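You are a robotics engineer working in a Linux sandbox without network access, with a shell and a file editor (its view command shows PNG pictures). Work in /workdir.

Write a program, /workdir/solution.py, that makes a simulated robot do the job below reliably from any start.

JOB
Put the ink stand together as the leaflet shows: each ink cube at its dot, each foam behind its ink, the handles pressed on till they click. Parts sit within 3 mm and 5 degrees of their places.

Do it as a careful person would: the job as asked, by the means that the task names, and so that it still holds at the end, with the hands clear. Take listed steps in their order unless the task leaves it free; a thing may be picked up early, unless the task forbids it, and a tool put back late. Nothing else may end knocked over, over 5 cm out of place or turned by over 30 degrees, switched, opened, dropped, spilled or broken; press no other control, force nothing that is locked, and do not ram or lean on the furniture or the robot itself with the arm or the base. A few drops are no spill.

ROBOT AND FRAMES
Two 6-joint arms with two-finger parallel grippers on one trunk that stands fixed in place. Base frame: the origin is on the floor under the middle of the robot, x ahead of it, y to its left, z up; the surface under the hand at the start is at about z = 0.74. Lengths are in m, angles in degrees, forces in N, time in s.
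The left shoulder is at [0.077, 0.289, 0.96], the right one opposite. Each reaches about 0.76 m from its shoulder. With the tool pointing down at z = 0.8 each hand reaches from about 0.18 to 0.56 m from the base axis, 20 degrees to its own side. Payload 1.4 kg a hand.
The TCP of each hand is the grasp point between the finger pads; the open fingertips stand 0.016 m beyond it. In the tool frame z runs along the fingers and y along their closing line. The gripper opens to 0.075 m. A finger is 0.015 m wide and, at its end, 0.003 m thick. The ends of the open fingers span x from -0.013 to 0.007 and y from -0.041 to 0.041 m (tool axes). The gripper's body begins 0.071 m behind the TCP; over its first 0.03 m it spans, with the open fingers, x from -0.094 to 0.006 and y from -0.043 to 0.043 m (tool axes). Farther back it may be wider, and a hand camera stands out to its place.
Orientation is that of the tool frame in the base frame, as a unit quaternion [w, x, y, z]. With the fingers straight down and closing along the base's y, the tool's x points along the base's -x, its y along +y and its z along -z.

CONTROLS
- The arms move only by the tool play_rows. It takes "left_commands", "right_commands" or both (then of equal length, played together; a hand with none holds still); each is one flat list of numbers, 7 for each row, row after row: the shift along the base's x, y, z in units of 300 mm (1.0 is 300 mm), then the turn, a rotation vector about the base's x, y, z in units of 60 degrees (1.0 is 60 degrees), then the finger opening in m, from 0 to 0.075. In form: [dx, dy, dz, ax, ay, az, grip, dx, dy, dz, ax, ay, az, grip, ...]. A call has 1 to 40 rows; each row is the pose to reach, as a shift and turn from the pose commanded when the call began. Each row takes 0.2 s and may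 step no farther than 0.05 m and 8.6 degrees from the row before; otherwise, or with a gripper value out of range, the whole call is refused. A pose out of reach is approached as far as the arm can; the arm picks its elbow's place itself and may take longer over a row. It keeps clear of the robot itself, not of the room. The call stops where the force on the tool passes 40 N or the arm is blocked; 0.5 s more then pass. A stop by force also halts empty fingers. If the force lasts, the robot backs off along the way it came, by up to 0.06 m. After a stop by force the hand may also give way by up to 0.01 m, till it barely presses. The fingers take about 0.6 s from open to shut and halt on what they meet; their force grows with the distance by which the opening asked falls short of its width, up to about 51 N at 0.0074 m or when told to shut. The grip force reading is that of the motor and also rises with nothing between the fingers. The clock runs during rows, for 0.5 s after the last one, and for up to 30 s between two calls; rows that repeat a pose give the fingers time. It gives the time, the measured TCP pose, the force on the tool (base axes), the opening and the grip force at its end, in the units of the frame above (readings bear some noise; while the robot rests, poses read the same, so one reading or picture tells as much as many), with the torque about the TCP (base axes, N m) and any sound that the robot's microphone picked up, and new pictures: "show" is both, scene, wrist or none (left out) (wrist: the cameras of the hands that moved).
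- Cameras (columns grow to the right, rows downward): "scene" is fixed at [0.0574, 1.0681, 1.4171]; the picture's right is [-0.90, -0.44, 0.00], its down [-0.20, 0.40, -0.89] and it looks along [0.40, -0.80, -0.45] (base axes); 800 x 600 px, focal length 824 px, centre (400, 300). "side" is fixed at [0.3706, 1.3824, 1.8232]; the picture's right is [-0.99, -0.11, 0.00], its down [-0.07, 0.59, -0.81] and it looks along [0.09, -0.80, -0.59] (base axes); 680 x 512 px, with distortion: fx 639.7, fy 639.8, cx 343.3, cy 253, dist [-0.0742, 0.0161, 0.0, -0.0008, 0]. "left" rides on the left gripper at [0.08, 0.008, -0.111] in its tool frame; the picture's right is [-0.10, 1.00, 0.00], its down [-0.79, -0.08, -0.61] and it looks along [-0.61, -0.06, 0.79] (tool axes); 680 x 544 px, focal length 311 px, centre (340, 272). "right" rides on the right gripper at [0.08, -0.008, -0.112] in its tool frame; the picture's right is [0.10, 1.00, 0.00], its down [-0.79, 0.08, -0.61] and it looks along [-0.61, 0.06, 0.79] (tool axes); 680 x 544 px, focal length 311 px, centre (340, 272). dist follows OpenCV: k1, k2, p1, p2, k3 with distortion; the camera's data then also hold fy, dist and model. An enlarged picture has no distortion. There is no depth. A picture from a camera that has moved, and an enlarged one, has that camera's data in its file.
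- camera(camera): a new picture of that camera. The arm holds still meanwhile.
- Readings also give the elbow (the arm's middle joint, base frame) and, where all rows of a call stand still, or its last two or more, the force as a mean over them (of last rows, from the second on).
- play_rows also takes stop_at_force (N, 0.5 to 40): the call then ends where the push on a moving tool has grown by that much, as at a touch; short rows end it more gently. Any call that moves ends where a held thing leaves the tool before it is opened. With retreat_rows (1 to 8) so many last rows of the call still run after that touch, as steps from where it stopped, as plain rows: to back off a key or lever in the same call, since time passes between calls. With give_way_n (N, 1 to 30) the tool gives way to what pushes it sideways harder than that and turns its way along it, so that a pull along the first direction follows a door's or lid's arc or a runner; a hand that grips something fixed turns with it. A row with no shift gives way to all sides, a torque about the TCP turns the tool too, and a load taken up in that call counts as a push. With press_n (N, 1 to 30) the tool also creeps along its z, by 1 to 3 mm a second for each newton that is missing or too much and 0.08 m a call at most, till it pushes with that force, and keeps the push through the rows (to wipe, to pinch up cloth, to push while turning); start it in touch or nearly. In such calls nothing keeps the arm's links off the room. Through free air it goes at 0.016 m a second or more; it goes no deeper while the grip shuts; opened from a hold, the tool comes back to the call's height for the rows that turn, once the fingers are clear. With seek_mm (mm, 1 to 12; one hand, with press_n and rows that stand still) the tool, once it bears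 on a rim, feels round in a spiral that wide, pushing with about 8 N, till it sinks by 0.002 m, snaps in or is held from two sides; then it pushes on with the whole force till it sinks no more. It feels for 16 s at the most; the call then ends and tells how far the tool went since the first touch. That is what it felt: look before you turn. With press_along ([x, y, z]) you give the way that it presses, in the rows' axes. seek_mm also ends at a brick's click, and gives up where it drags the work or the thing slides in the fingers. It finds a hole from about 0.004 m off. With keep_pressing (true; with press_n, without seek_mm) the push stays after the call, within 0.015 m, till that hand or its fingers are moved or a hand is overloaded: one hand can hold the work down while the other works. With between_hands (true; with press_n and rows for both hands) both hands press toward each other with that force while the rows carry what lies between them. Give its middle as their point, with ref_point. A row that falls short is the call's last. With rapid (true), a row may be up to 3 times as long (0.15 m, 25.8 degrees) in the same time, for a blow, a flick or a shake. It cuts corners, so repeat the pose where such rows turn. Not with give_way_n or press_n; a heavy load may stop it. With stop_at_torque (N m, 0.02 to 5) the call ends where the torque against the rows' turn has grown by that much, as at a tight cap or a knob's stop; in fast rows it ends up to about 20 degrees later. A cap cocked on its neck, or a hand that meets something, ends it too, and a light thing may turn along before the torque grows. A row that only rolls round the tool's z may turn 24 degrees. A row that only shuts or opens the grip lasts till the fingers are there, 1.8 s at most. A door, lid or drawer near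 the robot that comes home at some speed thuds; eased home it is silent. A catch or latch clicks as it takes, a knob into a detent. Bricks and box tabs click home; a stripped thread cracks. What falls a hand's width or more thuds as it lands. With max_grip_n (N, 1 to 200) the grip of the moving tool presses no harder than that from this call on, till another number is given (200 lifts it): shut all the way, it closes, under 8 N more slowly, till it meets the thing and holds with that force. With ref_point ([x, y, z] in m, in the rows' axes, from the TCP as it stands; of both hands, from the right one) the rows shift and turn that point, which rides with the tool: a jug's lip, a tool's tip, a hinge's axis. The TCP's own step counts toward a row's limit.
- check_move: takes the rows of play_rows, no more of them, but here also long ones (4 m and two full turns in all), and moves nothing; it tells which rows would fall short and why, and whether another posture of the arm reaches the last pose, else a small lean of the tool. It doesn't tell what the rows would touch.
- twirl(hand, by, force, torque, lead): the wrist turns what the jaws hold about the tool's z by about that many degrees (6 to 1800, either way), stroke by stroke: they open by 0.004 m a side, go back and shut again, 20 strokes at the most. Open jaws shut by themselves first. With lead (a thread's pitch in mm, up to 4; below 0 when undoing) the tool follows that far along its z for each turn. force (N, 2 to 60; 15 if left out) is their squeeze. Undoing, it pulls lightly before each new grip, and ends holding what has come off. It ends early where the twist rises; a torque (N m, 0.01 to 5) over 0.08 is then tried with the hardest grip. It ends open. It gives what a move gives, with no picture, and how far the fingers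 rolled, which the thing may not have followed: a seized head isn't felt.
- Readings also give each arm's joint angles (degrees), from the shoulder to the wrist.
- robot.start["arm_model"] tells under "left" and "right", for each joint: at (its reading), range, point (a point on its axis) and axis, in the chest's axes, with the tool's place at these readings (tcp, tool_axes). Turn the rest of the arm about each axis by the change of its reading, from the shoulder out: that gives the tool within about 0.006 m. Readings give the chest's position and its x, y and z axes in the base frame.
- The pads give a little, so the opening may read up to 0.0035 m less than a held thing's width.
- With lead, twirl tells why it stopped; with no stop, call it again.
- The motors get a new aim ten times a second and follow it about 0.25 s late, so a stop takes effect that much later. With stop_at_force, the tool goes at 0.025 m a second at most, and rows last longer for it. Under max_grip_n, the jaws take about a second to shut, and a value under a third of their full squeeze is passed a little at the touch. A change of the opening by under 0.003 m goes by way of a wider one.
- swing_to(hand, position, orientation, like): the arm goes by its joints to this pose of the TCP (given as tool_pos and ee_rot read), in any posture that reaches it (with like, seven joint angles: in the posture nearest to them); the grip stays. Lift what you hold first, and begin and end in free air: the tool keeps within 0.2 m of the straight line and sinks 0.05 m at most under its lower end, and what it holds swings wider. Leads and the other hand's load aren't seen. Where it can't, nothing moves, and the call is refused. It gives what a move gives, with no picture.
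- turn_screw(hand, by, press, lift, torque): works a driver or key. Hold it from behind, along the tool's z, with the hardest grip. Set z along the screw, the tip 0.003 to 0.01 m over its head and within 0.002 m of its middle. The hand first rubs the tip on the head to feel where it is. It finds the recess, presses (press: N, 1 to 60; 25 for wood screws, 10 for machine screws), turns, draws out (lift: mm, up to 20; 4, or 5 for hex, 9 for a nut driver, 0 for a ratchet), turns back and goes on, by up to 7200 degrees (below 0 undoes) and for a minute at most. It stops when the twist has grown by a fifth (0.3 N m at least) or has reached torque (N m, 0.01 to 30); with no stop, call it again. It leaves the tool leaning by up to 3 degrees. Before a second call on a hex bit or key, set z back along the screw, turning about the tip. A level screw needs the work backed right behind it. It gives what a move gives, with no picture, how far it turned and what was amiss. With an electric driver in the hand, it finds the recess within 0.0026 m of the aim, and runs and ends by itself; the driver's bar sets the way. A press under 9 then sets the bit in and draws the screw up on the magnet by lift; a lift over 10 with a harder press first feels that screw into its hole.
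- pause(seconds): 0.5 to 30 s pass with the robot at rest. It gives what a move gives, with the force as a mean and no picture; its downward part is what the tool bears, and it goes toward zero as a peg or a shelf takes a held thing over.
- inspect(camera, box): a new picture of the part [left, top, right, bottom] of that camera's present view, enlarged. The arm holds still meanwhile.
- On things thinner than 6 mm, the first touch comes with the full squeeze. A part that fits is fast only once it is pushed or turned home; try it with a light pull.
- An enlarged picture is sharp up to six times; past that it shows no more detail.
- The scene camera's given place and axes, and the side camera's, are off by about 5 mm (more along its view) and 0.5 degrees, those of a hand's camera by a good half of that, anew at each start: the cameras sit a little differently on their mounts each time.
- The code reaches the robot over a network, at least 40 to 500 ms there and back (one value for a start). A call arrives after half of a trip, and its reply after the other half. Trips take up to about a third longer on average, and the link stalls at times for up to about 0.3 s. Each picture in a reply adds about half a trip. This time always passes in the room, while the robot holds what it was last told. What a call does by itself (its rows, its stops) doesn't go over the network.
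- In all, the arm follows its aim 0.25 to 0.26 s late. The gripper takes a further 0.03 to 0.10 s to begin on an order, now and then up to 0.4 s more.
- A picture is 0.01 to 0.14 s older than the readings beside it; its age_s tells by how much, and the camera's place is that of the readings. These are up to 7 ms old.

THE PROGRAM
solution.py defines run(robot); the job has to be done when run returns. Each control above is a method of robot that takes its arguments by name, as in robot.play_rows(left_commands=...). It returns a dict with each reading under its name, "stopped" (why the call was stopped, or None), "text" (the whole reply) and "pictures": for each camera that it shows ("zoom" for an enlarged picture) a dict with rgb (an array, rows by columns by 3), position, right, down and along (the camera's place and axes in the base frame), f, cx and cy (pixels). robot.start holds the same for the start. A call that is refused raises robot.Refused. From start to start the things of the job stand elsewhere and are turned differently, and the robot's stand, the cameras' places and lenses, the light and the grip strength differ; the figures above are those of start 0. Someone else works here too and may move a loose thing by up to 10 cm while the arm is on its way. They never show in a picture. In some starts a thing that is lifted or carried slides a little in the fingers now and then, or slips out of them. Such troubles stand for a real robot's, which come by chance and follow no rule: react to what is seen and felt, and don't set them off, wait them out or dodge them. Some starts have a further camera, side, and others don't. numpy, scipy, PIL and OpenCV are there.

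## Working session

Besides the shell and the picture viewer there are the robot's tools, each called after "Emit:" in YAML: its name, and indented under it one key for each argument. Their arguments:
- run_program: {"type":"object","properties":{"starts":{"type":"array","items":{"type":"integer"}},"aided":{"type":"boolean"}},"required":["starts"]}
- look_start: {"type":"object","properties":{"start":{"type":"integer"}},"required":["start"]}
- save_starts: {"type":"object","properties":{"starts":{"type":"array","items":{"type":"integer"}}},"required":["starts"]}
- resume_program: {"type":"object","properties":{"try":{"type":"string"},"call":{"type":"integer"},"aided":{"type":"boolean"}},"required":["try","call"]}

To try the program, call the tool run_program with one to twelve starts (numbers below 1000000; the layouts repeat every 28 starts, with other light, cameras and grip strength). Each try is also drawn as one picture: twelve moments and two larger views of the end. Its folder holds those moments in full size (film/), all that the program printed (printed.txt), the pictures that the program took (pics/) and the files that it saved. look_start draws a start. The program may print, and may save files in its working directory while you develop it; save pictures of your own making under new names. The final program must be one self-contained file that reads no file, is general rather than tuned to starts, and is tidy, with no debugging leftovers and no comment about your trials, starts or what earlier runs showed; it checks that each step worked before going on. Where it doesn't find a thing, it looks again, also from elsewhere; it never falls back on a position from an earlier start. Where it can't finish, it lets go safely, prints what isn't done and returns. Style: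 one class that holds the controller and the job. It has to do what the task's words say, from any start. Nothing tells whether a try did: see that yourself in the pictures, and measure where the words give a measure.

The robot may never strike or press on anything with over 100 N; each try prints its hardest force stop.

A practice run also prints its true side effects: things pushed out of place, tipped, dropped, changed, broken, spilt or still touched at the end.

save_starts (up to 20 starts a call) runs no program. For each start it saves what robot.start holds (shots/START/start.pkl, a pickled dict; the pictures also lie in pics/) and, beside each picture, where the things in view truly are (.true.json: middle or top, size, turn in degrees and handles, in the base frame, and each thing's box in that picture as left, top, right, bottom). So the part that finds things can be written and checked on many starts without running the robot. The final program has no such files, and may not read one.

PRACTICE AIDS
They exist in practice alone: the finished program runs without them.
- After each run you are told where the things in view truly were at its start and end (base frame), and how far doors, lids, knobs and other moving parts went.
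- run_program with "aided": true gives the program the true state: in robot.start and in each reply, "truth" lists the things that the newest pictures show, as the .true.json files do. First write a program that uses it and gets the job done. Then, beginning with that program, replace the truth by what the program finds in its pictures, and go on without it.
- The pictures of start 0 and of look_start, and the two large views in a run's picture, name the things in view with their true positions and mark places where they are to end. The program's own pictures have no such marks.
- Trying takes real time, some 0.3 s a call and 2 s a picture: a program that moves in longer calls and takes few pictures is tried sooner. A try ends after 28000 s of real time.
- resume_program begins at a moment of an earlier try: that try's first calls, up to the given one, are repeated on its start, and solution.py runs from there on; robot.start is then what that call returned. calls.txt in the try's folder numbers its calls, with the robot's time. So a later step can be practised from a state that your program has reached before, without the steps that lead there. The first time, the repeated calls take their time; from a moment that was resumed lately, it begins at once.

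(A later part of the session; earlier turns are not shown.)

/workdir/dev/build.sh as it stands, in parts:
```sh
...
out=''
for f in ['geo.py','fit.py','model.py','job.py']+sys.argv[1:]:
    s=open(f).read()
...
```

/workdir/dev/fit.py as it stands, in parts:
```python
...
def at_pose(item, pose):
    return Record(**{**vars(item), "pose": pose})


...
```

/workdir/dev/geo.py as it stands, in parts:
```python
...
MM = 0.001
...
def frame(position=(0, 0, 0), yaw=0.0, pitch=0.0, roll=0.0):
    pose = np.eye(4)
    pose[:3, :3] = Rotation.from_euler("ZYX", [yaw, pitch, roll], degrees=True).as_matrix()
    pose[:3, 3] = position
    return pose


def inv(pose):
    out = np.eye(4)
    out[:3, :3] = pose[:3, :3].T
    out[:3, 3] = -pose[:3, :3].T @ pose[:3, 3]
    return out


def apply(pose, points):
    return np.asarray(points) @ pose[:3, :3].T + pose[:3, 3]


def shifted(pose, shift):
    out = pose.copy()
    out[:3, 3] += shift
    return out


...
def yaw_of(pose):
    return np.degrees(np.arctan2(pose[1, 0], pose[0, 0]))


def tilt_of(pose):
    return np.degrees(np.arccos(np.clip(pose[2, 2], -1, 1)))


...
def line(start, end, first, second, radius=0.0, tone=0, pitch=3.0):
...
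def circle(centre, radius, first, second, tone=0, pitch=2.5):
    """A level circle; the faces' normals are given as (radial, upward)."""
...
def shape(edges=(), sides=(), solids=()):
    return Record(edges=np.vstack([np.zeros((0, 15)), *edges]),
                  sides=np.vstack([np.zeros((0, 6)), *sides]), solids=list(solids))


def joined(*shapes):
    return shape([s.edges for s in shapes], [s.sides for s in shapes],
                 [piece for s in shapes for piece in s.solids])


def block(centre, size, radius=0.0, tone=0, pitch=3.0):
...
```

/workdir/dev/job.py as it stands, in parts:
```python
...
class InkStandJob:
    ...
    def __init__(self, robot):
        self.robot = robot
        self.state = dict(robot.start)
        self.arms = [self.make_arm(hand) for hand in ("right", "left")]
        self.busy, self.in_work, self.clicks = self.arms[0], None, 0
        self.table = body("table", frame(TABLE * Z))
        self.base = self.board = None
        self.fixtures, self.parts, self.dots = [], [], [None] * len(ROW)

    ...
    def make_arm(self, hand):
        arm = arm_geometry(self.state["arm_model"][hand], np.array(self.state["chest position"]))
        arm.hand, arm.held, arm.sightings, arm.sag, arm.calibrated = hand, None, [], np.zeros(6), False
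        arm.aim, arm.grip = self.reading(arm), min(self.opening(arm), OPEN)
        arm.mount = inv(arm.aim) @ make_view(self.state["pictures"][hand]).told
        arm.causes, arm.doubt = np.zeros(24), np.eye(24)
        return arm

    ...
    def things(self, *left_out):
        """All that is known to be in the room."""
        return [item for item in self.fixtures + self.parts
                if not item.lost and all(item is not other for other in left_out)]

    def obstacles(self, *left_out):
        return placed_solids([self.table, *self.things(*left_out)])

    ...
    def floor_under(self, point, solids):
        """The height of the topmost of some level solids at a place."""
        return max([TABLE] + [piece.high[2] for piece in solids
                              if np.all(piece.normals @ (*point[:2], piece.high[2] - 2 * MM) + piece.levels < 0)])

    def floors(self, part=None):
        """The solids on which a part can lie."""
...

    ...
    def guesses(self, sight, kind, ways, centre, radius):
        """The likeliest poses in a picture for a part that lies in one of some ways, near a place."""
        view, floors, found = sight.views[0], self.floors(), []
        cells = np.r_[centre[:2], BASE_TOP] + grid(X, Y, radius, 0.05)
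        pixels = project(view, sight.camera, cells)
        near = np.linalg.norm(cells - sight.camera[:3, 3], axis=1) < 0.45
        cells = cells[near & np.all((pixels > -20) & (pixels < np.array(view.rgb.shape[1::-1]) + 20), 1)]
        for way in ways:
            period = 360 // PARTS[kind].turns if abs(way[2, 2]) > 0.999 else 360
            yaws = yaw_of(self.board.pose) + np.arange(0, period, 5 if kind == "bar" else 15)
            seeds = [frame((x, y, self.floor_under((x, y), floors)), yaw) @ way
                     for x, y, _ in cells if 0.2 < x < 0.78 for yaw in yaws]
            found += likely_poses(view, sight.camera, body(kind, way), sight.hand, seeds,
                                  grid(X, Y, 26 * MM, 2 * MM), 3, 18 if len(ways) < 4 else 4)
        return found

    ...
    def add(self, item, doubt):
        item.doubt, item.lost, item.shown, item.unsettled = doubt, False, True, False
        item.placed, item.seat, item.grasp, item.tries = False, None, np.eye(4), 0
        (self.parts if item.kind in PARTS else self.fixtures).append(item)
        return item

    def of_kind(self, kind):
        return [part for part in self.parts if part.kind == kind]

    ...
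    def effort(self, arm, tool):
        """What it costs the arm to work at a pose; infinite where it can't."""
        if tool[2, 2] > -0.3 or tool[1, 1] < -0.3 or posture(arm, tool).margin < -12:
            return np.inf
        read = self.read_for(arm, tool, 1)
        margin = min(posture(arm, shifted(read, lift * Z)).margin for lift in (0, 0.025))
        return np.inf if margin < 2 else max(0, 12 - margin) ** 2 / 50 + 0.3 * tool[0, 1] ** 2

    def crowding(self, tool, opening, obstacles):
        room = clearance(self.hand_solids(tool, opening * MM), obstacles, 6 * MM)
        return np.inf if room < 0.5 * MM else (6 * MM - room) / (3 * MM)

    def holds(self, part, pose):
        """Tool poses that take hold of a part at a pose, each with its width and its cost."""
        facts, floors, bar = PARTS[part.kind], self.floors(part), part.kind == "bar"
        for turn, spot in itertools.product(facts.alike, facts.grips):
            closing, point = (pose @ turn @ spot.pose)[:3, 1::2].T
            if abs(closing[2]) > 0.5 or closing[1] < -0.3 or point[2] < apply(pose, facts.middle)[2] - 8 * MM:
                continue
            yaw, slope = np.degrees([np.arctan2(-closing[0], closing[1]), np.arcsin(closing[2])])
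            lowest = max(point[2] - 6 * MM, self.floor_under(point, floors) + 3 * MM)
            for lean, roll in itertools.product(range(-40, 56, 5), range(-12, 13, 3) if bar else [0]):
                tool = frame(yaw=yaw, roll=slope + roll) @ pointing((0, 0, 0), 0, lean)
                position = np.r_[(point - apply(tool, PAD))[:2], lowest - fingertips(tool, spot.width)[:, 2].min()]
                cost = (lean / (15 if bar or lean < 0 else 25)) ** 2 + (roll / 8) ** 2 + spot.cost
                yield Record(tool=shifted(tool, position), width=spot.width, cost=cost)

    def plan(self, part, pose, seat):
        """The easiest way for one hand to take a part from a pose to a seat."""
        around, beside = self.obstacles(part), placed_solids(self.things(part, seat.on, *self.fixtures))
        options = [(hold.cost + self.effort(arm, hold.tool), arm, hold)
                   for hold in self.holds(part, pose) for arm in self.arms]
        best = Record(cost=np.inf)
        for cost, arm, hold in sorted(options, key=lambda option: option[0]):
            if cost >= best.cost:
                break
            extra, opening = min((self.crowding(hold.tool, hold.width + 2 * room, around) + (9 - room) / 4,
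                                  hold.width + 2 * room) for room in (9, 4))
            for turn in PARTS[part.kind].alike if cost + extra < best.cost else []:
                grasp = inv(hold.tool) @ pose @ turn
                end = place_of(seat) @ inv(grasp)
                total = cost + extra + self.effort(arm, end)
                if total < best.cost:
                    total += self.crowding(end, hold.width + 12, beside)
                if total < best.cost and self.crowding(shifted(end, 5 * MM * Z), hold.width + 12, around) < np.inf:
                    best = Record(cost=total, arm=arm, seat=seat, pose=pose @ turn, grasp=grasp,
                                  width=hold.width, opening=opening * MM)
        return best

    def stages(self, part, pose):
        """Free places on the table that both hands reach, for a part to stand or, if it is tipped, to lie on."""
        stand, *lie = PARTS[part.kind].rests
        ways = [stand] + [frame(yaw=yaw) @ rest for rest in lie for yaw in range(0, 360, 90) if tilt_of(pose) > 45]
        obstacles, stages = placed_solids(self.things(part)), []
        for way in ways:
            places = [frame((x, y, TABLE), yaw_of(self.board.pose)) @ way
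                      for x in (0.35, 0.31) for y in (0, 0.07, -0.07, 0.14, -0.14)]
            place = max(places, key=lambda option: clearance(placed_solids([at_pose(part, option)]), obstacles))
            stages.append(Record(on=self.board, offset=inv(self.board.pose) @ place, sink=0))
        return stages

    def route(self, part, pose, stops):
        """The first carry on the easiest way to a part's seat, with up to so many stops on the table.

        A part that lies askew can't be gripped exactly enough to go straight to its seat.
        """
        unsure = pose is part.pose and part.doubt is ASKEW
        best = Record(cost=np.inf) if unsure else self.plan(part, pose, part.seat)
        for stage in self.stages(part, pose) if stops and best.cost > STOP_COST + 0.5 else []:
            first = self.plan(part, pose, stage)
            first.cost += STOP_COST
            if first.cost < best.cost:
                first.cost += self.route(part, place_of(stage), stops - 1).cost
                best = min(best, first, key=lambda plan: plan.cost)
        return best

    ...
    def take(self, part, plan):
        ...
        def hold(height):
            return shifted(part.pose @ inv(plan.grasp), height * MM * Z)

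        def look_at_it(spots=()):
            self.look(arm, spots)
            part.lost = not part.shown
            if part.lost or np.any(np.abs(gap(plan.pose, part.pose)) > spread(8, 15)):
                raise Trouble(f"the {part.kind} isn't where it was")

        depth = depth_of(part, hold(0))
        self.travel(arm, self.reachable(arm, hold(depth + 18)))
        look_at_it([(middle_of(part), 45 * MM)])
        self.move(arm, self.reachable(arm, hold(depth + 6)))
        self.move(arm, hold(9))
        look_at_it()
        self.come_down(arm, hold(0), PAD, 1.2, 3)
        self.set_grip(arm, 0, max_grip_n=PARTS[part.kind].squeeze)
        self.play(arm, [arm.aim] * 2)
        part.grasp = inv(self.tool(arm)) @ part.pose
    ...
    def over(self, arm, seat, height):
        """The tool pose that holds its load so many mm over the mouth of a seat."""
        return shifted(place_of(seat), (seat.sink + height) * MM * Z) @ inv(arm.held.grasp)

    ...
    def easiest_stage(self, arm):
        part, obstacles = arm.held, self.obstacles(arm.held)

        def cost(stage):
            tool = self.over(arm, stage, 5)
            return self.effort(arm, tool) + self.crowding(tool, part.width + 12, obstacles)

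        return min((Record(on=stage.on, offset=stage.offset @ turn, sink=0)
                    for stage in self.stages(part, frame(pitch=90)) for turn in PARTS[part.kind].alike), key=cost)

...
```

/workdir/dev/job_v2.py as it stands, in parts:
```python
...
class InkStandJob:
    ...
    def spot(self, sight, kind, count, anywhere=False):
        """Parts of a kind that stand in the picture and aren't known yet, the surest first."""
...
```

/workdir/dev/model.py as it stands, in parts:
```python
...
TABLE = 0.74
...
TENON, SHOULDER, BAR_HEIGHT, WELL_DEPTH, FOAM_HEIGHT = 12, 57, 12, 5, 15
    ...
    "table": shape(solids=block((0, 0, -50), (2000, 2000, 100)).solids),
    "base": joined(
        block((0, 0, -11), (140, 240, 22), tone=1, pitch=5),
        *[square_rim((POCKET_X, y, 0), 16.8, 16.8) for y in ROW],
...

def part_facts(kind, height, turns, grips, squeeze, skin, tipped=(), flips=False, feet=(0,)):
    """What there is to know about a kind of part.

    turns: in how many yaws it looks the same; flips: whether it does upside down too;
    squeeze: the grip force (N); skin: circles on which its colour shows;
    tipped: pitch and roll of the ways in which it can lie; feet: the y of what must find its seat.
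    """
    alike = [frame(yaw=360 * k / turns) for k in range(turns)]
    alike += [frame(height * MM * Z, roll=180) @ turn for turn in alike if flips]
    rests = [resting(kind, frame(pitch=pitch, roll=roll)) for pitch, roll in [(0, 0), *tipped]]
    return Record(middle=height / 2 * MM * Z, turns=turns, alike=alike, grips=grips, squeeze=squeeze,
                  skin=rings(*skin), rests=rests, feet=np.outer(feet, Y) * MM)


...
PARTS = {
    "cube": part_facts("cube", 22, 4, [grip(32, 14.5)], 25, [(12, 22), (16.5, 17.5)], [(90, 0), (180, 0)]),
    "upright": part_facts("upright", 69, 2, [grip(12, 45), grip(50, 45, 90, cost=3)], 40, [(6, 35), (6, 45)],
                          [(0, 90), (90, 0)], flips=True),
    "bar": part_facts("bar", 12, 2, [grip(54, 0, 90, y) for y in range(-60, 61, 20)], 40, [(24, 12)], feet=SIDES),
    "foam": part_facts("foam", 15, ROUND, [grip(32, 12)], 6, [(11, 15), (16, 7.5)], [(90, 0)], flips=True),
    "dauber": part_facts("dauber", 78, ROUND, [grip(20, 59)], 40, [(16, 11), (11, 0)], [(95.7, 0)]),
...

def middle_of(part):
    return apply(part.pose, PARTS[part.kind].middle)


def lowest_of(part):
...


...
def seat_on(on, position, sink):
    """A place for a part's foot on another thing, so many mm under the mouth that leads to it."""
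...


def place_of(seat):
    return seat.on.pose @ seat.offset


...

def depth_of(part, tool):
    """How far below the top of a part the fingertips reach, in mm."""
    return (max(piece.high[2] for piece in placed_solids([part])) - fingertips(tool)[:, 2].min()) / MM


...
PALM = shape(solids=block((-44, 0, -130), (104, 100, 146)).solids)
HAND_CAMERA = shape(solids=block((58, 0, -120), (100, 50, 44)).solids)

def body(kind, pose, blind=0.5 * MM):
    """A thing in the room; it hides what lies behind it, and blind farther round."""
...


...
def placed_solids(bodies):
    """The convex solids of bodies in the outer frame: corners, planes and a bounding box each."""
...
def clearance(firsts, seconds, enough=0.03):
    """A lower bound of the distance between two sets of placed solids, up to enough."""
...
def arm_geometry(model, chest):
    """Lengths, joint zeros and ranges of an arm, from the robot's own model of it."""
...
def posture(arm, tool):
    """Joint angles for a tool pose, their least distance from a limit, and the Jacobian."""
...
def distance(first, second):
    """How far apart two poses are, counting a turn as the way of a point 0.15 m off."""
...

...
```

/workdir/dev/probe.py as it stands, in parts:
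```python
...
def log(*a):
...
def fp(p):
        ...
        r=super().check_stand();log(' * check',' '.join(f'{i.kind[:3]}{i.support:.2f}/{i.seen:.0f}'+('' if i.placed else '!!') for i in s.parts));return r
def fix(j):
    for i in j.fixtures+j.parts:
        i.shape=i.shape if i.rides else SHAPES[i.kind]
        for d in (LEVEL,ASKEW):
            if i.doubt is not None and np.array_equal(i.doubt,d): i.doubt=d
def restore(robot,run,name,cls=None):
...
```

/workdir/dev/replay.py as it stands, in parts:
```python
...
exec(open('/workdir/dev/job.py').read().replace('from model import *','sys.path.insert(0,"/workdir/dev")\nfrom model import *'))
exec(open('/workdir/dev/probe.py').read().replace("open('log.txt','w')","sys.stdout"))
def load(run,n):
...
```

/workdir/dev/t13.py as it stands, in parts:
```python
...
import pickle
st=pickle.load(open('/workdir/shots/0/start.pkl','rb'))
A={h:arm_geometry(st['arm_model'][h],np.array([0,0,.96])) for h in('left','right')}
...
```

View /workdir/pics/body.png

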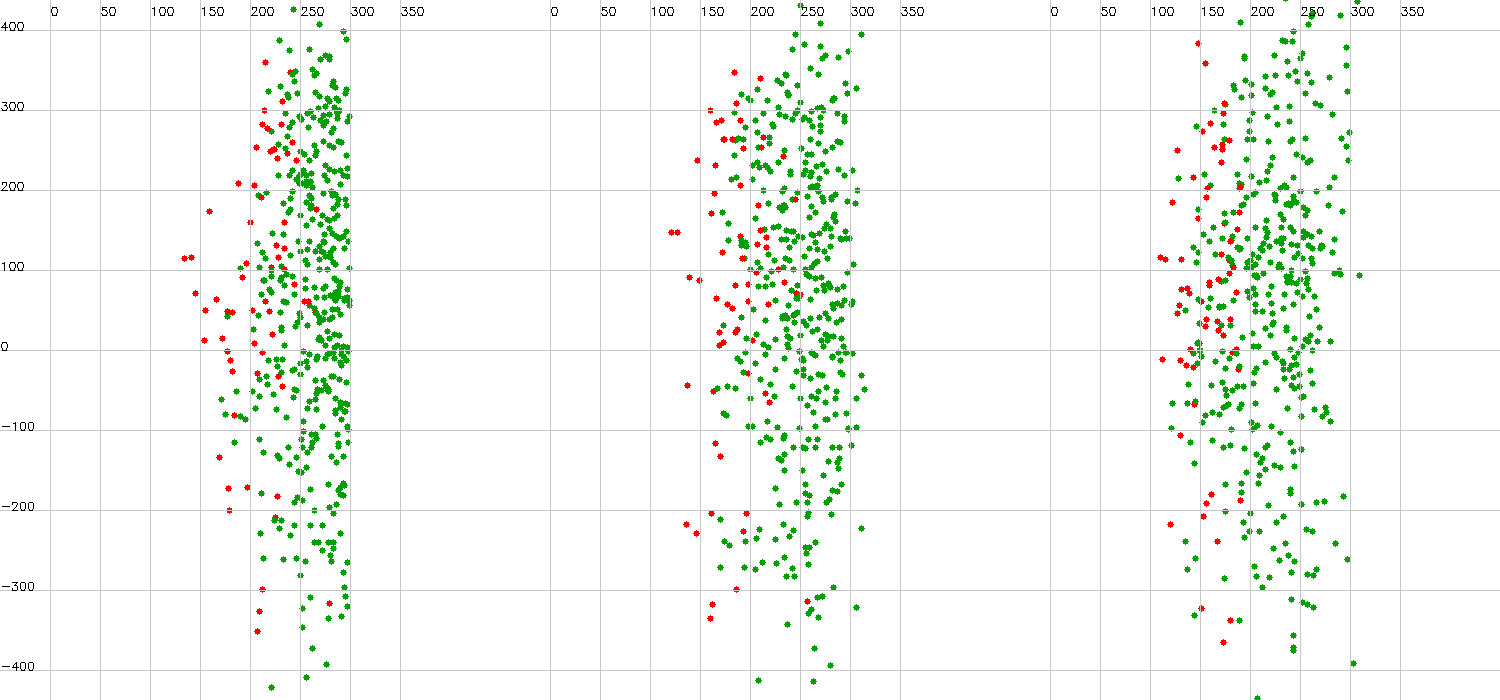

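```bash
cd /workdir/dev; cat > t22.py <<'EOF'
import pickle,re,sys
from model import *
out=pickle.load(open('/workdir/runs/022_start0/body.pkl','rb'))
s=pickle.load(open('/workdir/shots/0/start.pkl','rb'))
arms={h:arm_geometry(s['arm_model'][h],np.array(s['chest position'])) for h in('left','right')}
rows=[]
for h,p,t in out:
    if 'other arm' in t: continue
    arm=arms[h];q=posture(arm,p).joints
    w=apply(p,arm.wrist);c=apply(p,(0.11,0,-.12));sg=1 if h=='left' else -1
    m=re.search(r'short by ([\d.]+) m and ([\d.]+)',t)
    rows.append([w[0],w[1]*sg,w[2],c[0],c[1]*sg,c[2],*q,'body' in t,float(m[1]) if m else 0])
rows=np.array(rows)
np.set_printoptions(linewidth=200,suppress=True,precision=3)
R=rows[rows[:,12]>0];print(R[np.argsort(-R[:,3])][:22])
im=np.full((700,1500,3),255,np.uint8)
for r in rows:
    col=(0,0,255) if r[12] else (0,160,0)
    cv2.circle(im,(int(r[3]*1000+50),int(350-r[4]*800)),3,col,-1)
    cv2.circle(im,(int(500+r[3]*1000+50),int(650-(r[5]-.7)*2000)),3,col,-1)
    cv2.circle(im,(int(1000+r[8]*2.5),int(350-r[9]*3.5)),3,col,-1)
for j in range(2):
    for x in range(0,400,50): cv2.line(im,(j*500+50+x,0),(j*500+50+x,700),(200,200,200));cv2.putText(im,str(x),(j*500+50+x,15),0,.4,0)
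cv2.imwrite('/workdir/pics/body.png',im)
EOF
python3 t22.py
```

```text
[[  0.247   0.237   0.921   0.169   0.148   0.812  18.498  10.885 156.143   2.451 113.798  65.278   1.      0.041]
 [  0.237   0.246   0.97    0.168   0.183   0.839  17.024  -7.679 157.969   8.191 121.913  53.275   1.      0.013]
 [  0.225   0.209   0.925   0.167   0.174   0.779  28.776   7.37  163.42  -20.291 130.143  48.726   1.      0.052]
 [  0.208  -0.029   0.934   0.164   0.017   0.786  65.806  30.89  126.511 -25.845 104.839  12.784   1.      0.059]
 [  0.212   0.003   0.965   0.161  -0.005   0.812  62.877  22.198 124.493   9.856 140.81   60.757   1.      0.025]
 [  0.229   0.033   0.981   0.161   0.018   0.836  57.71   16.92  126.77   15.748 134.063  61.654   1.      0.009]
 [  0.227   0.13    0.977   0.159   0.088   0.838  45.462   4.356 142.826  21.584 132.281  73.547   1.      0.011]
 [  0.266   0.176   0.948   0.158   0.141   0.835  31.061   9.9   147.099   3.585 110.9    45.336   1.      0.015]
 [  0.222   0.103   0.988   0.157   0.153   0.85   50.552   1.954 147.5   -11.502  98.747   9.564   1.      0.003]
 [  0.265   0.047   0.919   0.156   0.081   0.806  50.942  28.955 128.856  -1.764 105.196  30.532   1.      0.009]
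 [  0.223   0.019   0.959   0.155   0.051   0.817  59.926  20.575 132.512 -13.041 114.126  26.002   1.      0.028]
 [  0.217   0.277   0.943   0.154   0.251   0.798   8.323  -5.191 172.684 -31.284 112.06   21.388   1.      0.049]
 [  0.255   0.06    0.956   0.151   0.109   0.843  50.911  19.305 132.121   3.159 101.57   22.875   1.      0.012]
 [  0.235   0.101   0.918   0.151   0.117   0.782  48.725  20.85  147.281 -22.567 113.936  30.607   1.      0.05 ]
 [  0.213   0.282   0.981   0.15    0.233   0.841   6.842 -22.588 166.231   2.121 119.24   35.663   1.      0.015]
 [  0.279   0.317   0.942   0.15    0.345   0.851  -4.304   8.003 151.658   3.321  85.001 -15.868   1.      0.01 ]
 [  0.212   0.3     0.929   0.149   0.214   0.809   0.044  -1.573 168.446  -6.975 115.191  49.304   1.      0.058]
 [  0.207   0.352   0.981   0.149   0.377   0.833 -19.271 -22.752 167.951  -6.509  58.507 -30.715   1.      0.018]
 [  0.2     0.16    0.904   0.149   0.156   0.752  45.013  19.97  165.199 -47.936 128.155  33.735   1.      0.064]
 [  0.204   0.008   0.918   0.148   0.026   0.768  63.742  29.23  134.036 -24.829 124.149  32.331   1.      0.062]
 [  0.215   0.299   0.97    0.147   0.313   0.825   0.19  -19.158 171.471 -19.664  81.678  -7.6     1.      0.025]
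 [  0.216   0.061   0.927   0.146   0.006   0.793  56.93   25.399 129.793  28.837 129.697  96.289   1.      0.046]]
```

View /workdir/pics/body.png

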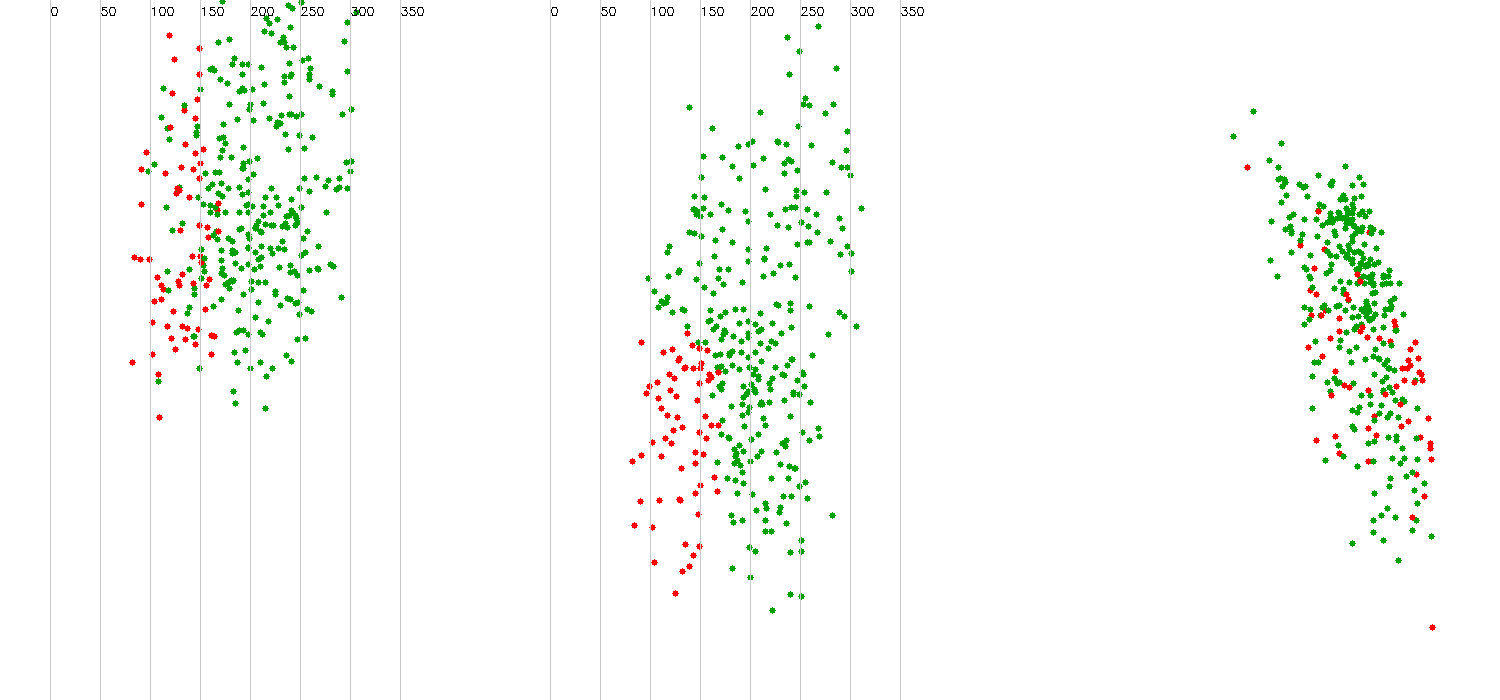

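```bash
cd /workdir/dev; cp job.py job_v3.py; cp model.py model_v3.py; python3 - <<'EOF'
s=open('model.py').read()
s=s.replace('''    "base": joined(
        block((0, 0, -11)''','''    "plinth": shape(solids=block((0, 0, 50), (330, 1000, 100)).solids),
    "base": joined(
        block((0, 0, -11)''')
s=s.replace('''def part_facts(kind, height, turns, grips, squeeze, skin, tipped=(), flips=False, feet=(0,)):''','''def part_facts(kind, height, turns, grips, squeeze, skin, tipped=(), flips=False, feet=(0,), rocks=0):''')
s=s.replace('''    tipped: pitch and roll of the ways in which it can lie; feet: the y of what must find its seat.
''','''    tipped: pitch and roll of the ways in which it can lie; feet: the y of what must find its seat;
    rocks: the tilt from which it surely falls back on the face that it lay on.
''')
s=s.replace('''feet=np.outer(feet, Y) * MM)''','''feet=np.outer(feet, Y) * MM, rocks=rocks)''')
s=s.replace('''[(12, 22), (16.5, 17.5)], [(90, 0), (180, 0)]),''','''[(12, 22), (16.5, 17.5)], [(90, 0), (180, 0)],
                       rocks=20),''')
s=s.replace('''[(11, 15), (16, 7.5)], [(90, 0)], flips=True),''','''[(11, 15), (16, 7.5)], [(90, 0)], flips=True,
                       rocks=35),''')
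s=s.replace('''def depth_of(part, tool):''','''def placing(part, seat, grasp):
    """The tool pose that puts a part in a seat; on the table, it may rock the last of a turn by itself."""
    pose = place_of(seat)
    tool, rocks = pose @ inv(grasp), 0 if seat.sink else PARTS[part.kind].rocks
    lean = np.degrees(np.arctan2(-tool[2, 0], -tool[2, 2]))
    short = np.clip(lean - np.clip(lean, -30, 35), -rocks, rocks)
    if short:
        tool = tool @ frame(pitch=short)
        tool[2, 3] += lowest_of(at_pose(part, pose)) - lowest_of(at_pose(part, tool @ grasp))
    return tool


def depth_of(part, tool):''')
open('model.py','w').write(s)
s=open('job.py').read()
s=s.replace('''        self.table = body("table", frame(TABLE * Z))
''','''        self.table, self.plinth = (body(kind, frame(TABLE * Z)) for kind in ("table", "plinth"))
''')
s=s.replace("placed_solids([self.table, *self.things(*left_out)])","placed_solids([self.table, self.plinth, *self.things(*left_out)])")
s=s.replace("end = place_of(seat) @ inv(grasp)","end = placing(part, seat, grasp)")
s=s.replace("return shifted(place_of(seat), (seat.sink + height) * MM * Z) @ inv(arm.held.grasp)","return shifted(placing(arm.held, seat, arm.held.grasp), (seat.sink + height) * MM * Z)")
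open('job.py','w').write(s)
EOF
grep -n "ADVANCE" ../runs/020_start12/log.txt; cat > t23.py <<'EOF'
exec(open('/workdir/dev/replay.py').read())
import time,re
run=sys.argv[1];kind=sys.argv[2];N=int(sys.argv[3]);rng=np.random.default_rng(int(sys.argv[4]) if len(sys.argv)>4 else 0)
calls=[int(m[1]) for m in re.finditer(rf'ADVANCE {kind} try 1 call (\d+)',open(f'/workdir/runs/{run}/log.txt').read())]
ok=0
for n in range(N):
    j,_,_=load(run,f'A{calls[n%len(calls)]:03d}');j.plinth=body('plinth',frame(TABLE*Z))
    part=j.in_work
    if kind=='handle': part.seat=seat_on(j.of_kind("foam")[0],(0,0,FOAM_HEIGHT),0)
    a,b=part.pose[:3,3],place_of(part.seat)[:3,3];floors=j.floors(part)
    while True:
        k=rng.integers(1 if len(PARTS[kind].rests)>1 else 0,len(PARTS[kind].rests));xy=(a+(b-a)*rng.random()+rng.normal(0,.035,3))[:2]
        pose=frame((*xy,j.floor_under(xy,floors)),rng.uniform(-180,180) if kind!='bar' else rng.normal(0,12))@PARTS[kind].rests[k]
        if clearance(placed_solids([at_pose(part,pose)]),j.obstacles(part))>-.3*MM: break
    part.pose=pose;t=time.time();txt=''
    for step in range(4):
        plan=j.best_route(part) if hasattr(j,'best_route') else j.route(part,part.pose,1)
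        if plan.cost==np.inf and not hasattr(j,'best_route'): plan=j.route(part,part.pose,2)
        if plan.cost==np.inf: txt+=' INF';break
        tl=plan.pose@inv(plan.grasp);e=placing(part,plan.seat,plan.grasp)
        ang=lambda t:f'{np.degrees(np.arctan2(-t[0,1],t[1,1])):.0f}/{np.degrees(np.arctan2(-t[2,0],-t[2,2])):.0f}'
        txt+=f' [{plan.arm.hand[0]} {plan.cost:.1f} {ang(tl)}>{ang(e)}]'
        if plan.seat is part.seat: ok+=1;break
        part.pose=place_of(plan.seat)
    print(f'rest{k} rel',(apply(inv(j.base.pose),middle_of(at_pose(part,pose)))*1000).round(),f'yaw {yaw_of(pose@inv(PARTS[kind].rests[k])):.0f} t={time.time()-t:.0f}',txt,flush=True)
print(kind,ok,'of',N)
EOF
(timeout 550 python3 t23.py 020_start12 cube 16 > /tmp/c.txt 2>&1 &  timeout 550 python3 t23.py 020_start12 upright 14 > /tmp/u.txt 2>&1; wait); cat /tmp/c.txt /tmp/u.txt
```

```text
29:ADVANCE cube try 1 call 11 look 2
71:ADVANCE cube try 1 call 42 look 9
115:ADVANCE cube try 1 call 73 look 16
157:ADVANCE upright try 1 call 102 look 23
212:ADVANCE upright try 1 call 140 look 32
251:ADVANCE bar try 1 call 168 look 39
297:ADVANCE foam try 1 call 204 look 46
348:ADVANCE foam try 1 call 236 look 54
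401:ADVANCE foam try 1 call 273 look 64
442:ADVANCE handle try 1 call 302 look 72
539:ADVANCE handle try 1 call 368 look 88
593:ADVANCE handle try 1 call 407 look 97
rest2 rel [ -39. -119.   11.] yaw 131 t=9  [r 12.9 -49/-30>-1/40] [l 4.7 -1/-20>-91/50] [r 0.2 -1/10>-1/10]
rest1 rel [ -13. -106.   16.] yaw -135 t=3  [r 10.7 45/35>89/35] [l 4.9 -91/-20>-91/50] [l 0.0 -1/5>-1/5]
rest1 rel [  3. -43.  16.] yaw 173 t=4  [r 8.5 -7/20>89/20] [l 4.9 -91/-20>-91/50] [l 0.0 -1/0>-1/-0]
rest2 rel [18. -2. 11.] yaw 120 t=7  [l 14.3 30/15>-1/15] [l 10.3 -1/-20>-91/50] [r 4.6 89/45>-91/-45]
rest1 rel [ -49. -110.   16.] yaw 162 t=0  [l 6.7 -18/55>89/-35]
rest1 rel [41. -6. 16.] yaw -31 t=2  [l 8.4 -31/20>-91/20] [l 4.9 -91/-20>-91/50] [l 0.0 -1/0>-1/-0]
rest2 rel [-43.  -8.  11.] yaw 165 t=2  [l 10.6 75/-20>-91/50] [r 4.6 89/45>-91/-45]
rest1 rel [  5. -67.  16.] yaw -21 t=3  [l 8.4 -21/20>-91/20] [l 4.9 -91/-20>-91/50] [l 0.0 -1/5>-1/5]
rest1 rel [-56.  61.  16.] yaw -170 t=4  [r 8.7 10/25>89/25] [l 4.9 -91/-20>-91/50] [l 0.0 -1/0>-1/-0]
rest2 rel [ -34. -156.  -11.] yaw -156 t=8  [r 14.2 -66/0>-1/0] [l 10.3 -1/-20>-91/50] [r 4.6 89/45>-91/-45]
rest2 rel [ -5. -20.  11.] yaw 168 t=7  [l 10.9 78/-20>-91/50] [l 4.9 -91/-20>-91/50] [l 0.0 -1/5>-1/5]
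rest1 rel [ -74. -169.   -6.] yaw -135 t=8  [r 7.8 45/0>89/0] [l 4.9 -91/-20>-91/50] [l 0.0 -1/0>-1/-0]
rest2 rel [ -22. -154.  -11.] yaw 22 t=9  [r 14.2 -68/0>-1/0] [l 10.3 -1/-20>-91/50] [r 4.6 89/45>-91/-45]
rest1 rel [-111.  -97.  -15.] yaw -34 t=4  [r 9.6 -34/0>-1/0] [l 5.2 -1/-20>-91/50] [l 0.0 -1/5>-1/5]
rest1 rel [ -10. -242.   -6.] yaw -176 t=3  [r 7.7 4/0>89/0] [l 4.9 -91/-20>-91/50] [l 0.0 -1/0>-1/-0]
rest2 rel [ -30. -114.   11.] yaw 165 t=2  [l 11.1 75/-20>-91/50] [r 4.6 89/45>-91/-45]
cube 16 of 16
rest2 rel [53. -8. 25.] yaw 114 t=1  [l 5.5 -66/25>-1/25] [l 1.8 -1/-20>-1/70]
rest2 rel [23. 84. 25.] yaw 131 t=1  [l 4.5 -49/5>-1/5] [l 1.8 -1/-20>-1/70]
rest1 rel [31. 73.  6.] yaw -135 t=1  [l 13.8 -45/5>-91/5] [r 6.6 89/35>-91/-55]
rest2 rel [ 31. 164.   3.] yaw 156 t=1  [l 4.4 -24/5>-1/5] [l 1.8 -1/-20>-1/70]
rest2 rel [39. 22. 25.] yaw -34 t=1  [l 4.7 -34/15>-1/15] [l 1.8 -1/-20>-1/70]
rest2 rel [56. 35. 25.] yaw 154 t=1  [l 4.7 -26/15>-1/15] [l 1.8 -1/-20>-1/70]
rest2 rel [ 23. -37.  25.] yaw 165 t=1  [l 4.9 -15/20>-1/20] [l 1.8 -1/-20>-1/70]
rest2 rel [ -3. 284.  17.] yaw -156 t=1  [l 4.3 24/0>-1/0] [l 1.8 -1/-20>-1/70]
rest2 rel [ 54. -24.  25.] yaw 168 t=1  [l 5.3 -12/25>-1/25] [l 1.8 -1/-20>-1/70]
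rest2 rel [ 19. 209.  17.] yaw 22 t=1  [l 4.3 22/0>-1/0] [l 1.8 -1/-20>-1/70]
rest1 rel [59. 75.  6.] yaw -47 t=0  [r 7.1 43/40>-91/-50]
rest1 rel [-64. 224. -16.] yaw -34 t=0  [l 9.6 56/45>89/-45]
rest2 rel [49. 80. 25.] yaw 73 t=1  [r 8.6 73/45>89/45] [l 2.2 -91/-20>-1/70]
rest2 rel [34. 71. 25.] yaw -66 t=1  [l 4.7 -66/10>-1/10] [l 1.8 -1/-20>-1/70]
upright 14 of 14
```

```bash
cd /workdir/dev; python3 - <<'EOF'
s=open('model.py').read()
s=s.replace("block((58, 0, -120), (100, 50, 44))","block((61, 0, -120), (106, 50, 44))")
open('model.py','w').write(s)
s=open('job.py').read()
s=s.replace('''        if tool[2, 2] > -0.3 or tool[1, 1] < -0.3 or posture(arm, tool).margin < -12:
            return np.inf
''','''        lean = 180 - tilt_of(tool)
        if lean > 62 or tool[1, 1] < -0.3 or posture(arm, tool).margin < -12:
            return np.inf
''')
s=s.replace('''        return np.inf if margin < 2 else max(0, 12 - margin) ** 2 / 50 + 0.3 * tool[0, 1] ** 2
''','''        if margin < 2:
            return np.inf
        return max(0, 12 - margin) ** 2 / 50 + max(0, lean - 40) ** 2 / 25 + 0.3 * tool[0, 1] ** 2
''')
s=s.replace('''        options = [(hold.cost + self.effort(arm, hold.tool), arm, hold)
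''','''        options = [(hold.cost + self.effort(arm, hold.tool) + self.bad_luck(part, arm, hold.tool), arm, hold)
''')
s=s.replace('''    def crowding(self, tool''','''    def bad_luck(self, part, arm, tool):
        """A hold that has been tried on a part before is less likely to work."""
        return sum(other is arm and distance(tool, tried) < 0.02 for other, tried in part.tried) ** 2 / 2

    def crowding(self, tool''')
s=s.replace("item.placed, item.seat, item.grasp, item.tries = False, None, np.eye(4), 0","item.placed, item.seat, item.grasp, item.tries, item.tried = False, None, np.eye(4), 0, []")
s=s.replace('''        depth = depth_of(part, hold(0))
''','''        part.tried.append((arm, hold(0)))
        depth = depth_of(part, hold(0))
''')
open('job.py','w').write(s)
s=open('probe.py').read()
s=s.replace('''def fix(j):
    for i in j.fixtures+j.parts:
''','''def fix(j):
    j.plinth=body('plinth',frame(TABLE*Z))
    for i in j.fixtures+j.parts:
        i.tried=getattr(i,'tried',[])
''')
open('probe.py','w').write(s)
EOF
(timeout 570 python3 t23.py 020_start12 handle 14 > /tmp/c.txt 2>&1 &  (timeout 200 python3 t23.py 020_start12 upright 10 1; timeout 200 python3 t23.py 020_start12 foam 6 1;timeout 150 python3 t23.py 020_start12 bar 12 1) > /tmp/u.txt 2>&1; wait); cat /tmp/c.txt /tmp/u.txt
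```

```text
rest1 rel [  87. -152.   -9.] yaw -28 t=4  [r 14.3 -29/15>86/14] [l 9.8 -91/45>89/-51]
rest1 rel [ 155. -259.   -9.] yaw 42 t=4  [r 15.6 42/35>88/35] [l 10.3 -91/45>89/-51]
rest1 rel [  56. -246.   -9.] yaw 54 t=12  [r 16.5 54/10>-1/10] [l 13.3 -1/0>-94/-1] [r 10.3 89/45>-91/-51]
rest1 rel [126.   4.  -9.] yaw -39 t=1  INF
rest1 rel [95. 43. -9.] yaw 120 t=1  INF
rest1 rel [ 112. -248.   -9.] yaw -161 t=1  [r 10.0 19/45>-91/-51]
rest1 rel [119.  27.  -9.] yaw -142 t=1  INF
rest1 rel [ 143. -185.   -9.] yaw -14 t=4  [r 15.5 -14/35>88/35] [l 10.3 -91/45>89/-51]
rest1 rel [ 124. -113.   -9.] yaw -31 t=11  [r 18.8 -34/10>-1/11] [l 13.3 -1/0>-94/-1] [r 10.3 89/45>-91/-51]
rest1 rel [107. -96.  -9.] yaw 84 t=1  INF
rest1 rel [  97. -144.   -9.] yaw -156 t=2  [r 15.1 26/45>-76/-51] [l 1.0 -1/25>-1/25]
rest1 rel [ 124. -196.   -9.] yaw -87 t=2  [r 12.3 92/45>-91/-51]
rest1 rel [  96. -152.   -9.] yaw 31 t=4  [r 15.4 29/30>86/29] [l 9.8 -91/45>89/-51]
rest1 rel [109. -86.  -9.] yaw 148 t=1  INF
handle 9 of 14
rest2 rel [ 49. -37.  25.] yaw 91 t=1  [r 11.6 -89/-40>-1/50]
rest2 rel [  5. 205.  17.] yaw -132 t=6  INF
rest1 rel [ -60. -164.  -16.] yaw -80 t=1  [r 9.6 10/45>-91/-45]
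rest1 rel [ 12. 326. -16.] yaw 100 t=1  INF
rest1 rel [ 55. -95.   6.] yaw -158 t=2  [l 19.0 -68/35>-91/35] [r 9.9 89/45>-91/-45]
rest1 rel [30. 83.  6.] yaw -177 t=1  [l 9.9 -87/45>89/-45]
rest2 rel [39. 81. 25.] yaw 151 t=5  INF
rest2 rel [ 54. 166.   3.] yaw -86 t=1  [l 15.4 94/-35>-1/55]
rest2 rel [44. 65. 25.] yaw -57 t=5  INF
rest2 rel [-20. 212.  17.] yaw 170 t=6  INF
upright 5 of 10
rest1 rel [ 56. -59.  73.] yaw -71 t=6  [l 4.5 -71/25>74/-30] [l 0.5 -1/15>-1/15]
rest1 rel [  41. -106.   73.] yaw -86 t=7  [r 4.2 94/15>-76/-40] [l 0.7 -1/20>-1/20]
rest1 rel [ 28. -60.  73.] yaw 166 t=7  [r 4.3 -14/15>-76/-40] [r 1.2 -1/25>-1/25]
rest1 rel [ 31. -58.  73.] yaw 169 t=6  [r 3.6 -11/15>-76/-40] [l 0.5 -1/15>-1/15]
rest1 rel [ 114. -123.   -6.] yaw 41 t=1  INF
rest1 rel [ 61. -93.  73.] yaw -158 t=7  [r 5.0 22/25>-61/-30] [r 1.2 -1/25>-1/25]
foam 5 of 6
rest0 rel [117.  -4. -16.] yaw -8 t=3  INF
rest0 rel [ 95. 164.  -6.] yaw 4 t=1  [l 2.0 94/-10>89/-10]
rest0 rel [132.  11. -16.] yaw -14 t=3  INF
rest0 rel [131. 161.  -6.] yaw -1 t=1  [l 5.3 -91/10>-91/10]
rest0 rel [109.  28. -16.] yaw 3 t=4  INF
rest0 rel [117. 163.  -6.] yaw 15 t=1  [l 2.3 105/-10>89/-10]
rest0 rel [149.  24. -16.] yaw 4 t=1  [l 13.9 -86/40>-91/40]
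rest0 rel [204. 184. -16.] yaw -3 t=2  INF
rest0 rel [172. 131. -16.] yaw -9 t=2  INF
rest0 rel [176. 187. -16.] yaw -0 t=2  INF
rest0 rel [141. 162.  -6.] yaw -13 t=2  INF
rest0 rel [133. 161.  -6.] yaw 19 t=1  [l 4.3 -71/15>-91/15]
bar 5 of 12
```

```bash
cd /workdir/dev; cat > t24.py <<'EOF'
exec(open('/workdir/dev/replay.py').read())
j,_,_=load('020_start12','A102');part=j.in_work
ang=lambda t:f'{np.degrees(np.arctan2(-t[0,1],t[1,1])):.0f}/{np.degrees(np.arctan2(-t[2,0],-t[2,2])):.0f}'
print(fp(place_of(part.seat)))
for st in j.stages(part,frame(pitch=90)):
    p=place_of(st);plan=j.plan(part,p,part.seat)
    around=j.obstacles(part)
    ok=[(a.hand[0],ang(h.tool)) for h in j.holds(part,p) for a in j.arms if j.effort(a,h.tool)+j.crowding(h.tool,h.width+8,around)<np.inf]
    print(fp(p),plan.cost,len(ok),' '.join(a+b for a,b in ok if abs(int(b.split('/')[1]))>=30 and a=='l'))
EOF
python3 t24.py
```

```text
(536.0 -78.2 759.0 | -0.8 0.0 0.0)
(350.0 -0.0 740.0 | -0.7 0.0 0.0) 0.6400992747621552 56 l-1/30 l-1/35 l-91/30 l-91/35 l-91/40 l-91/45 l-91/50 l-91/55
(350.4 34.5 746.0 | -0.7 0.0 90.0) 9.910950220564693 56 l-91/30 l-91/35 l-91/40 l-91/45 l-91/30 l-91/35 l-91/40 l-91/45
(315.5 0.4 746.0 | 89.3 0.0 90.0) 10.836550829559812 46 l-1/30 l-1/35 l-1/40 l-1/45
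(349.6 -34.5 746.0 | 179.3 0.0 90.0) 9.910950220564715 56 l-91/30 l-91/35 l-91/40 l-91/45 l-91/30 l-91/35 l-91/40 l-91/45
(384.5 -0.4 746.0 | -90.7 0.0 90.0) 10.836550829559783 46 l-1/30 l-1/35 l-1/40 l-1/45
(315.5 0.4 765.0 | -0.7 90.0 0.0) inf 50 l-1/30 l-1/35 l-1/40 l-1/45 l-1/50
(349.6 -34.5 765.0 | 89.3 90.0 0.0) inf 60 l-91/30 l-91/35 l-91/40 l-91/45 l-91/50 l-91/30 l-91/35 l-91/40 l-91/45 l-91/50
(384.5 -0.4 765.0 | 179.3 90.0 0.0) inf 50 l-1/30 l-1/35 l-1/40 l-1/45 l-1/50
(350.4 34.5 765.0 | -90.7 90.0 0.0) inf 60 l-91/30 l-91/35 l-91/40 l-91/45 l-91/50 l-91/30 l-91/35 l-91/40 l-91/45 l-91/50
```

```bash
cd /workdir/dev; python3 - <<'EOF'
s=open('model.py').read()
s=s.replace('''def middle_of(part):''','''def yaws_for(kind, way, step):
    """Turns about the vertical, so many degrees apart, for a part that stands or lies in some way."""
    return np.arange(0, 360 // PARTS[kind].turns if abs(way[2, 2]) > 0.999 else 360, step)


def middle_of(part):''')
open('model.py','w').write(s)
s=open('job.py').read()
s=s.replace('''            period = 360 // PARTS[kind].turns if abs(way[2, 2]) > 0.999 else 360
            yaws = yaw_of(self.board.pose) + np.arange(0, period, 5 if kind == "bar" else 15)
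''','''            yaws = yaw_of(self.board.pose) + yaws_for(kind, way, 5 if kind == "bar" else 15)
''')
a=s.index('    def stages(');b=s.index('    def route(')
s=s[:a]+'''    def stages(self, part, tipped):
        """Free places on the table that both hands reach; a tipped part may also be laid down there."""
        rests = PARTS[part.kind].rests
        ways = [frame(yaw=yaw) @ rest for rest in rests for yaw in yaws_for(part.kind, rest, 45)]
        obstacles = placed_solids(self.things(part))
        for way in ways if tipped else ways[:1]:
            places = [frame((x, y, TABLE), yaw_of(self.board.pose)) @ way
                      for x in (0.35, 0.31) for y in (0, 0.07, -0.07, 0.14, -0.14)]
            rooms = [clearance(placed_solids([at_pose(part, place)]), obstacles) for place in places]
            if max(rooms) > 5 * MM:
                yield Record(on=self.board, offset=inv(self.board.pose) @ places[np.argmax(rooms)], sink=0)

'''+s[b:]
s=s.replace("self.stages(part, pose) if stops","self.stages(part, tilt_of(pose) > 45) if stops")
s=s.replace("self.stages(part, frame(pitch=90))","self.stages(part, True)")
s=s.replace("if abs(closing[2]) > 0.5 or","if abs(closing[2]) > 0.72 or")
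s=s.replace("cost = (lean / (15 if bar or lean < 0 else 25)) ** 2 + (roll / 8) ** 2 + spot.cost","cost = (lean / (15 if bar or lean < 0 else 25)) ** 2 + (roll / 8) ** 2 + (slope / 20) ** 2 + spot.cost")
open('job.py','w').write(s)
EOF
(timeout 570 python3 t23.py 020_start12 handle 14 > /tmp/c.txt 2>&1 &  (timeout 300 python3 t23.py 020_start12 upright 12 1; timeout 250 python3 t23.py 020_start12 cube 8 1) > /tmp/u.txt 2>&1; wait); cat /tmp/c.txt /tmp/u.txt
```

```text
rest1 rel [  87. -152.   -9.] yaw -28 t=7  [r 14.8 -29/15>86/14] [l 9.8 -91/45>89/-51]
rest1 rel [ 155. -259.   -9.] yaw 42 t=7  [r 15.6 42/35>88/35] [l 10.3 -91/45>89/-51]
rest1 rel [  56. -246.   -9.] yaw 54 t=28  [r 16.5 54/10>-1/10] [l 13.3 -1/0>-94/-1] [r 10.3 89/45>-91/-51]
rest1 rel [126.   4.  -9.] yaw -39 t=2  INF
rest1 rel [95. 43. -9.] yaw 120 t=2  INF
rest1 rel [ 112. -248.   -9.] yaw -161 t=2  [r 10.0 19/45>-91/-51]
rest1 rel [119.  27.  -9.] yaw -142 t=2  INF
rest1 rel [ 143. -185.   -9.] yaw -14 t=7  [r 15.5 -14/35>88/35] [l 10.3 -91/45>89/-51]
rest1 rel [ 124. -113.   -9.] yaw -31 t=28  [r 21.0 -34/10>-1/11] [l 13.3 -1/0>-94/-1] [r 10.3 89/45>-91/-51]
rest1 rel [107. -96.  -9.] yaw 84 t=3  INF
rest1 rel [  97. -144.   -9.] yaw -156 t=3  [r 15.7 26/45>-76/-51] [l 1.0 -1/25>-1/25]
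rest1 rel [ 124. -196.   -9.] yaw -87 t=4  [r 12.9 92/45>-91/-51]
rest1 rel [  96. -152.   -9.] yaw 31 t=7  [r 15.9 29/30>86/29] [l 9.8 -91/45>89/-51]
rest1 rel [109. -86.  -9.] yaw 148 t=2  INF
handle 9 of 14
rest2 rel [ 49. -37.  25.] yaw 91 t=2  [r 11.6 -89/-40>-1/50]
rest2 rel [  5. 205.  17.] yaw -132 t=18  INF
rest1 rel [ -60. -164.  -16.] yaw -80 t=2  [r 9.6 10/45>-91/-45]
rest1 rel [ 12. 326. -16.] yaw 100 t=1  INF
rest1 rel [ 55. -95.   6.] yaw -158 t=3  [l 18.7 -68/35>44/35] [r 9.8 44/45>-91/-45]
rest1 rel [30. 83.  6.] yaw -177 t=2  [l 9.9 -87/45>89/-45]
rest2 rel [39. 81. 25.] yaw 151 t=1  [l 18.5 -29/55>44/-35] [r 0.8 44/20>-1/20]
rest2 rel [ 54. 166.   3.] yaw -86 t=2  [l 15.4 94/-35>-1/55]
rest2 rel [44. 65. 25.] yaw -57 t=1  [l 19.2 -57/55>44/-35] [r 0.8 44/20>-1/20]
rest2 rel [-20. 212.  17.] yaw 170 t=1  [l 18.0 -10/55>44/-35] [l 0.3 44/10>-1/10]
rest2 rel [ 21. -69.  25.] yaw 68 t=1  [r 18.7 68/55>-46/-35] [r 0.8 -46/20>-1/20]
rest2 rel [-22. 152.   3.] yaw -132 t=2  [l 20.3 48/-30>-1/60]
upright 10 of 12
rest1 rel [ -20. -111.   16.] yaw -28 t=1  [l 10.5 -28/25>-91/25] [r 6.6 89/45>-91/-45]
rest2 rel [ -53. -195.  -11.] yaw -79 t=8  INF
rest1 rel [-126.  -13.  -15.] yaw -80 t=1  [r 8.8 -80/-25>44/45] [l 0.1 44/0>-1/-0]
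rest1 rel [-24. -74.  16.] yaw 100 t=2  [r 9.5 -80/0>44/0] [r 6.5 44/45>-91/-45]
rest2 rel [ -26. -170.  -11.] yaw 66 t=4  INF
rest2 rel [   0. -105.   11.] yaw 151 t=4  INF
rest2 rel [-48. -45.  11.] yaw -104 t=2  [l 14.6 76/-25>-91/45] [r 6.6 89/45>-91/-45]
rest2 rel [  0. -28.  11.] yaw -45 t=4  INF
cube 4 of 8
```

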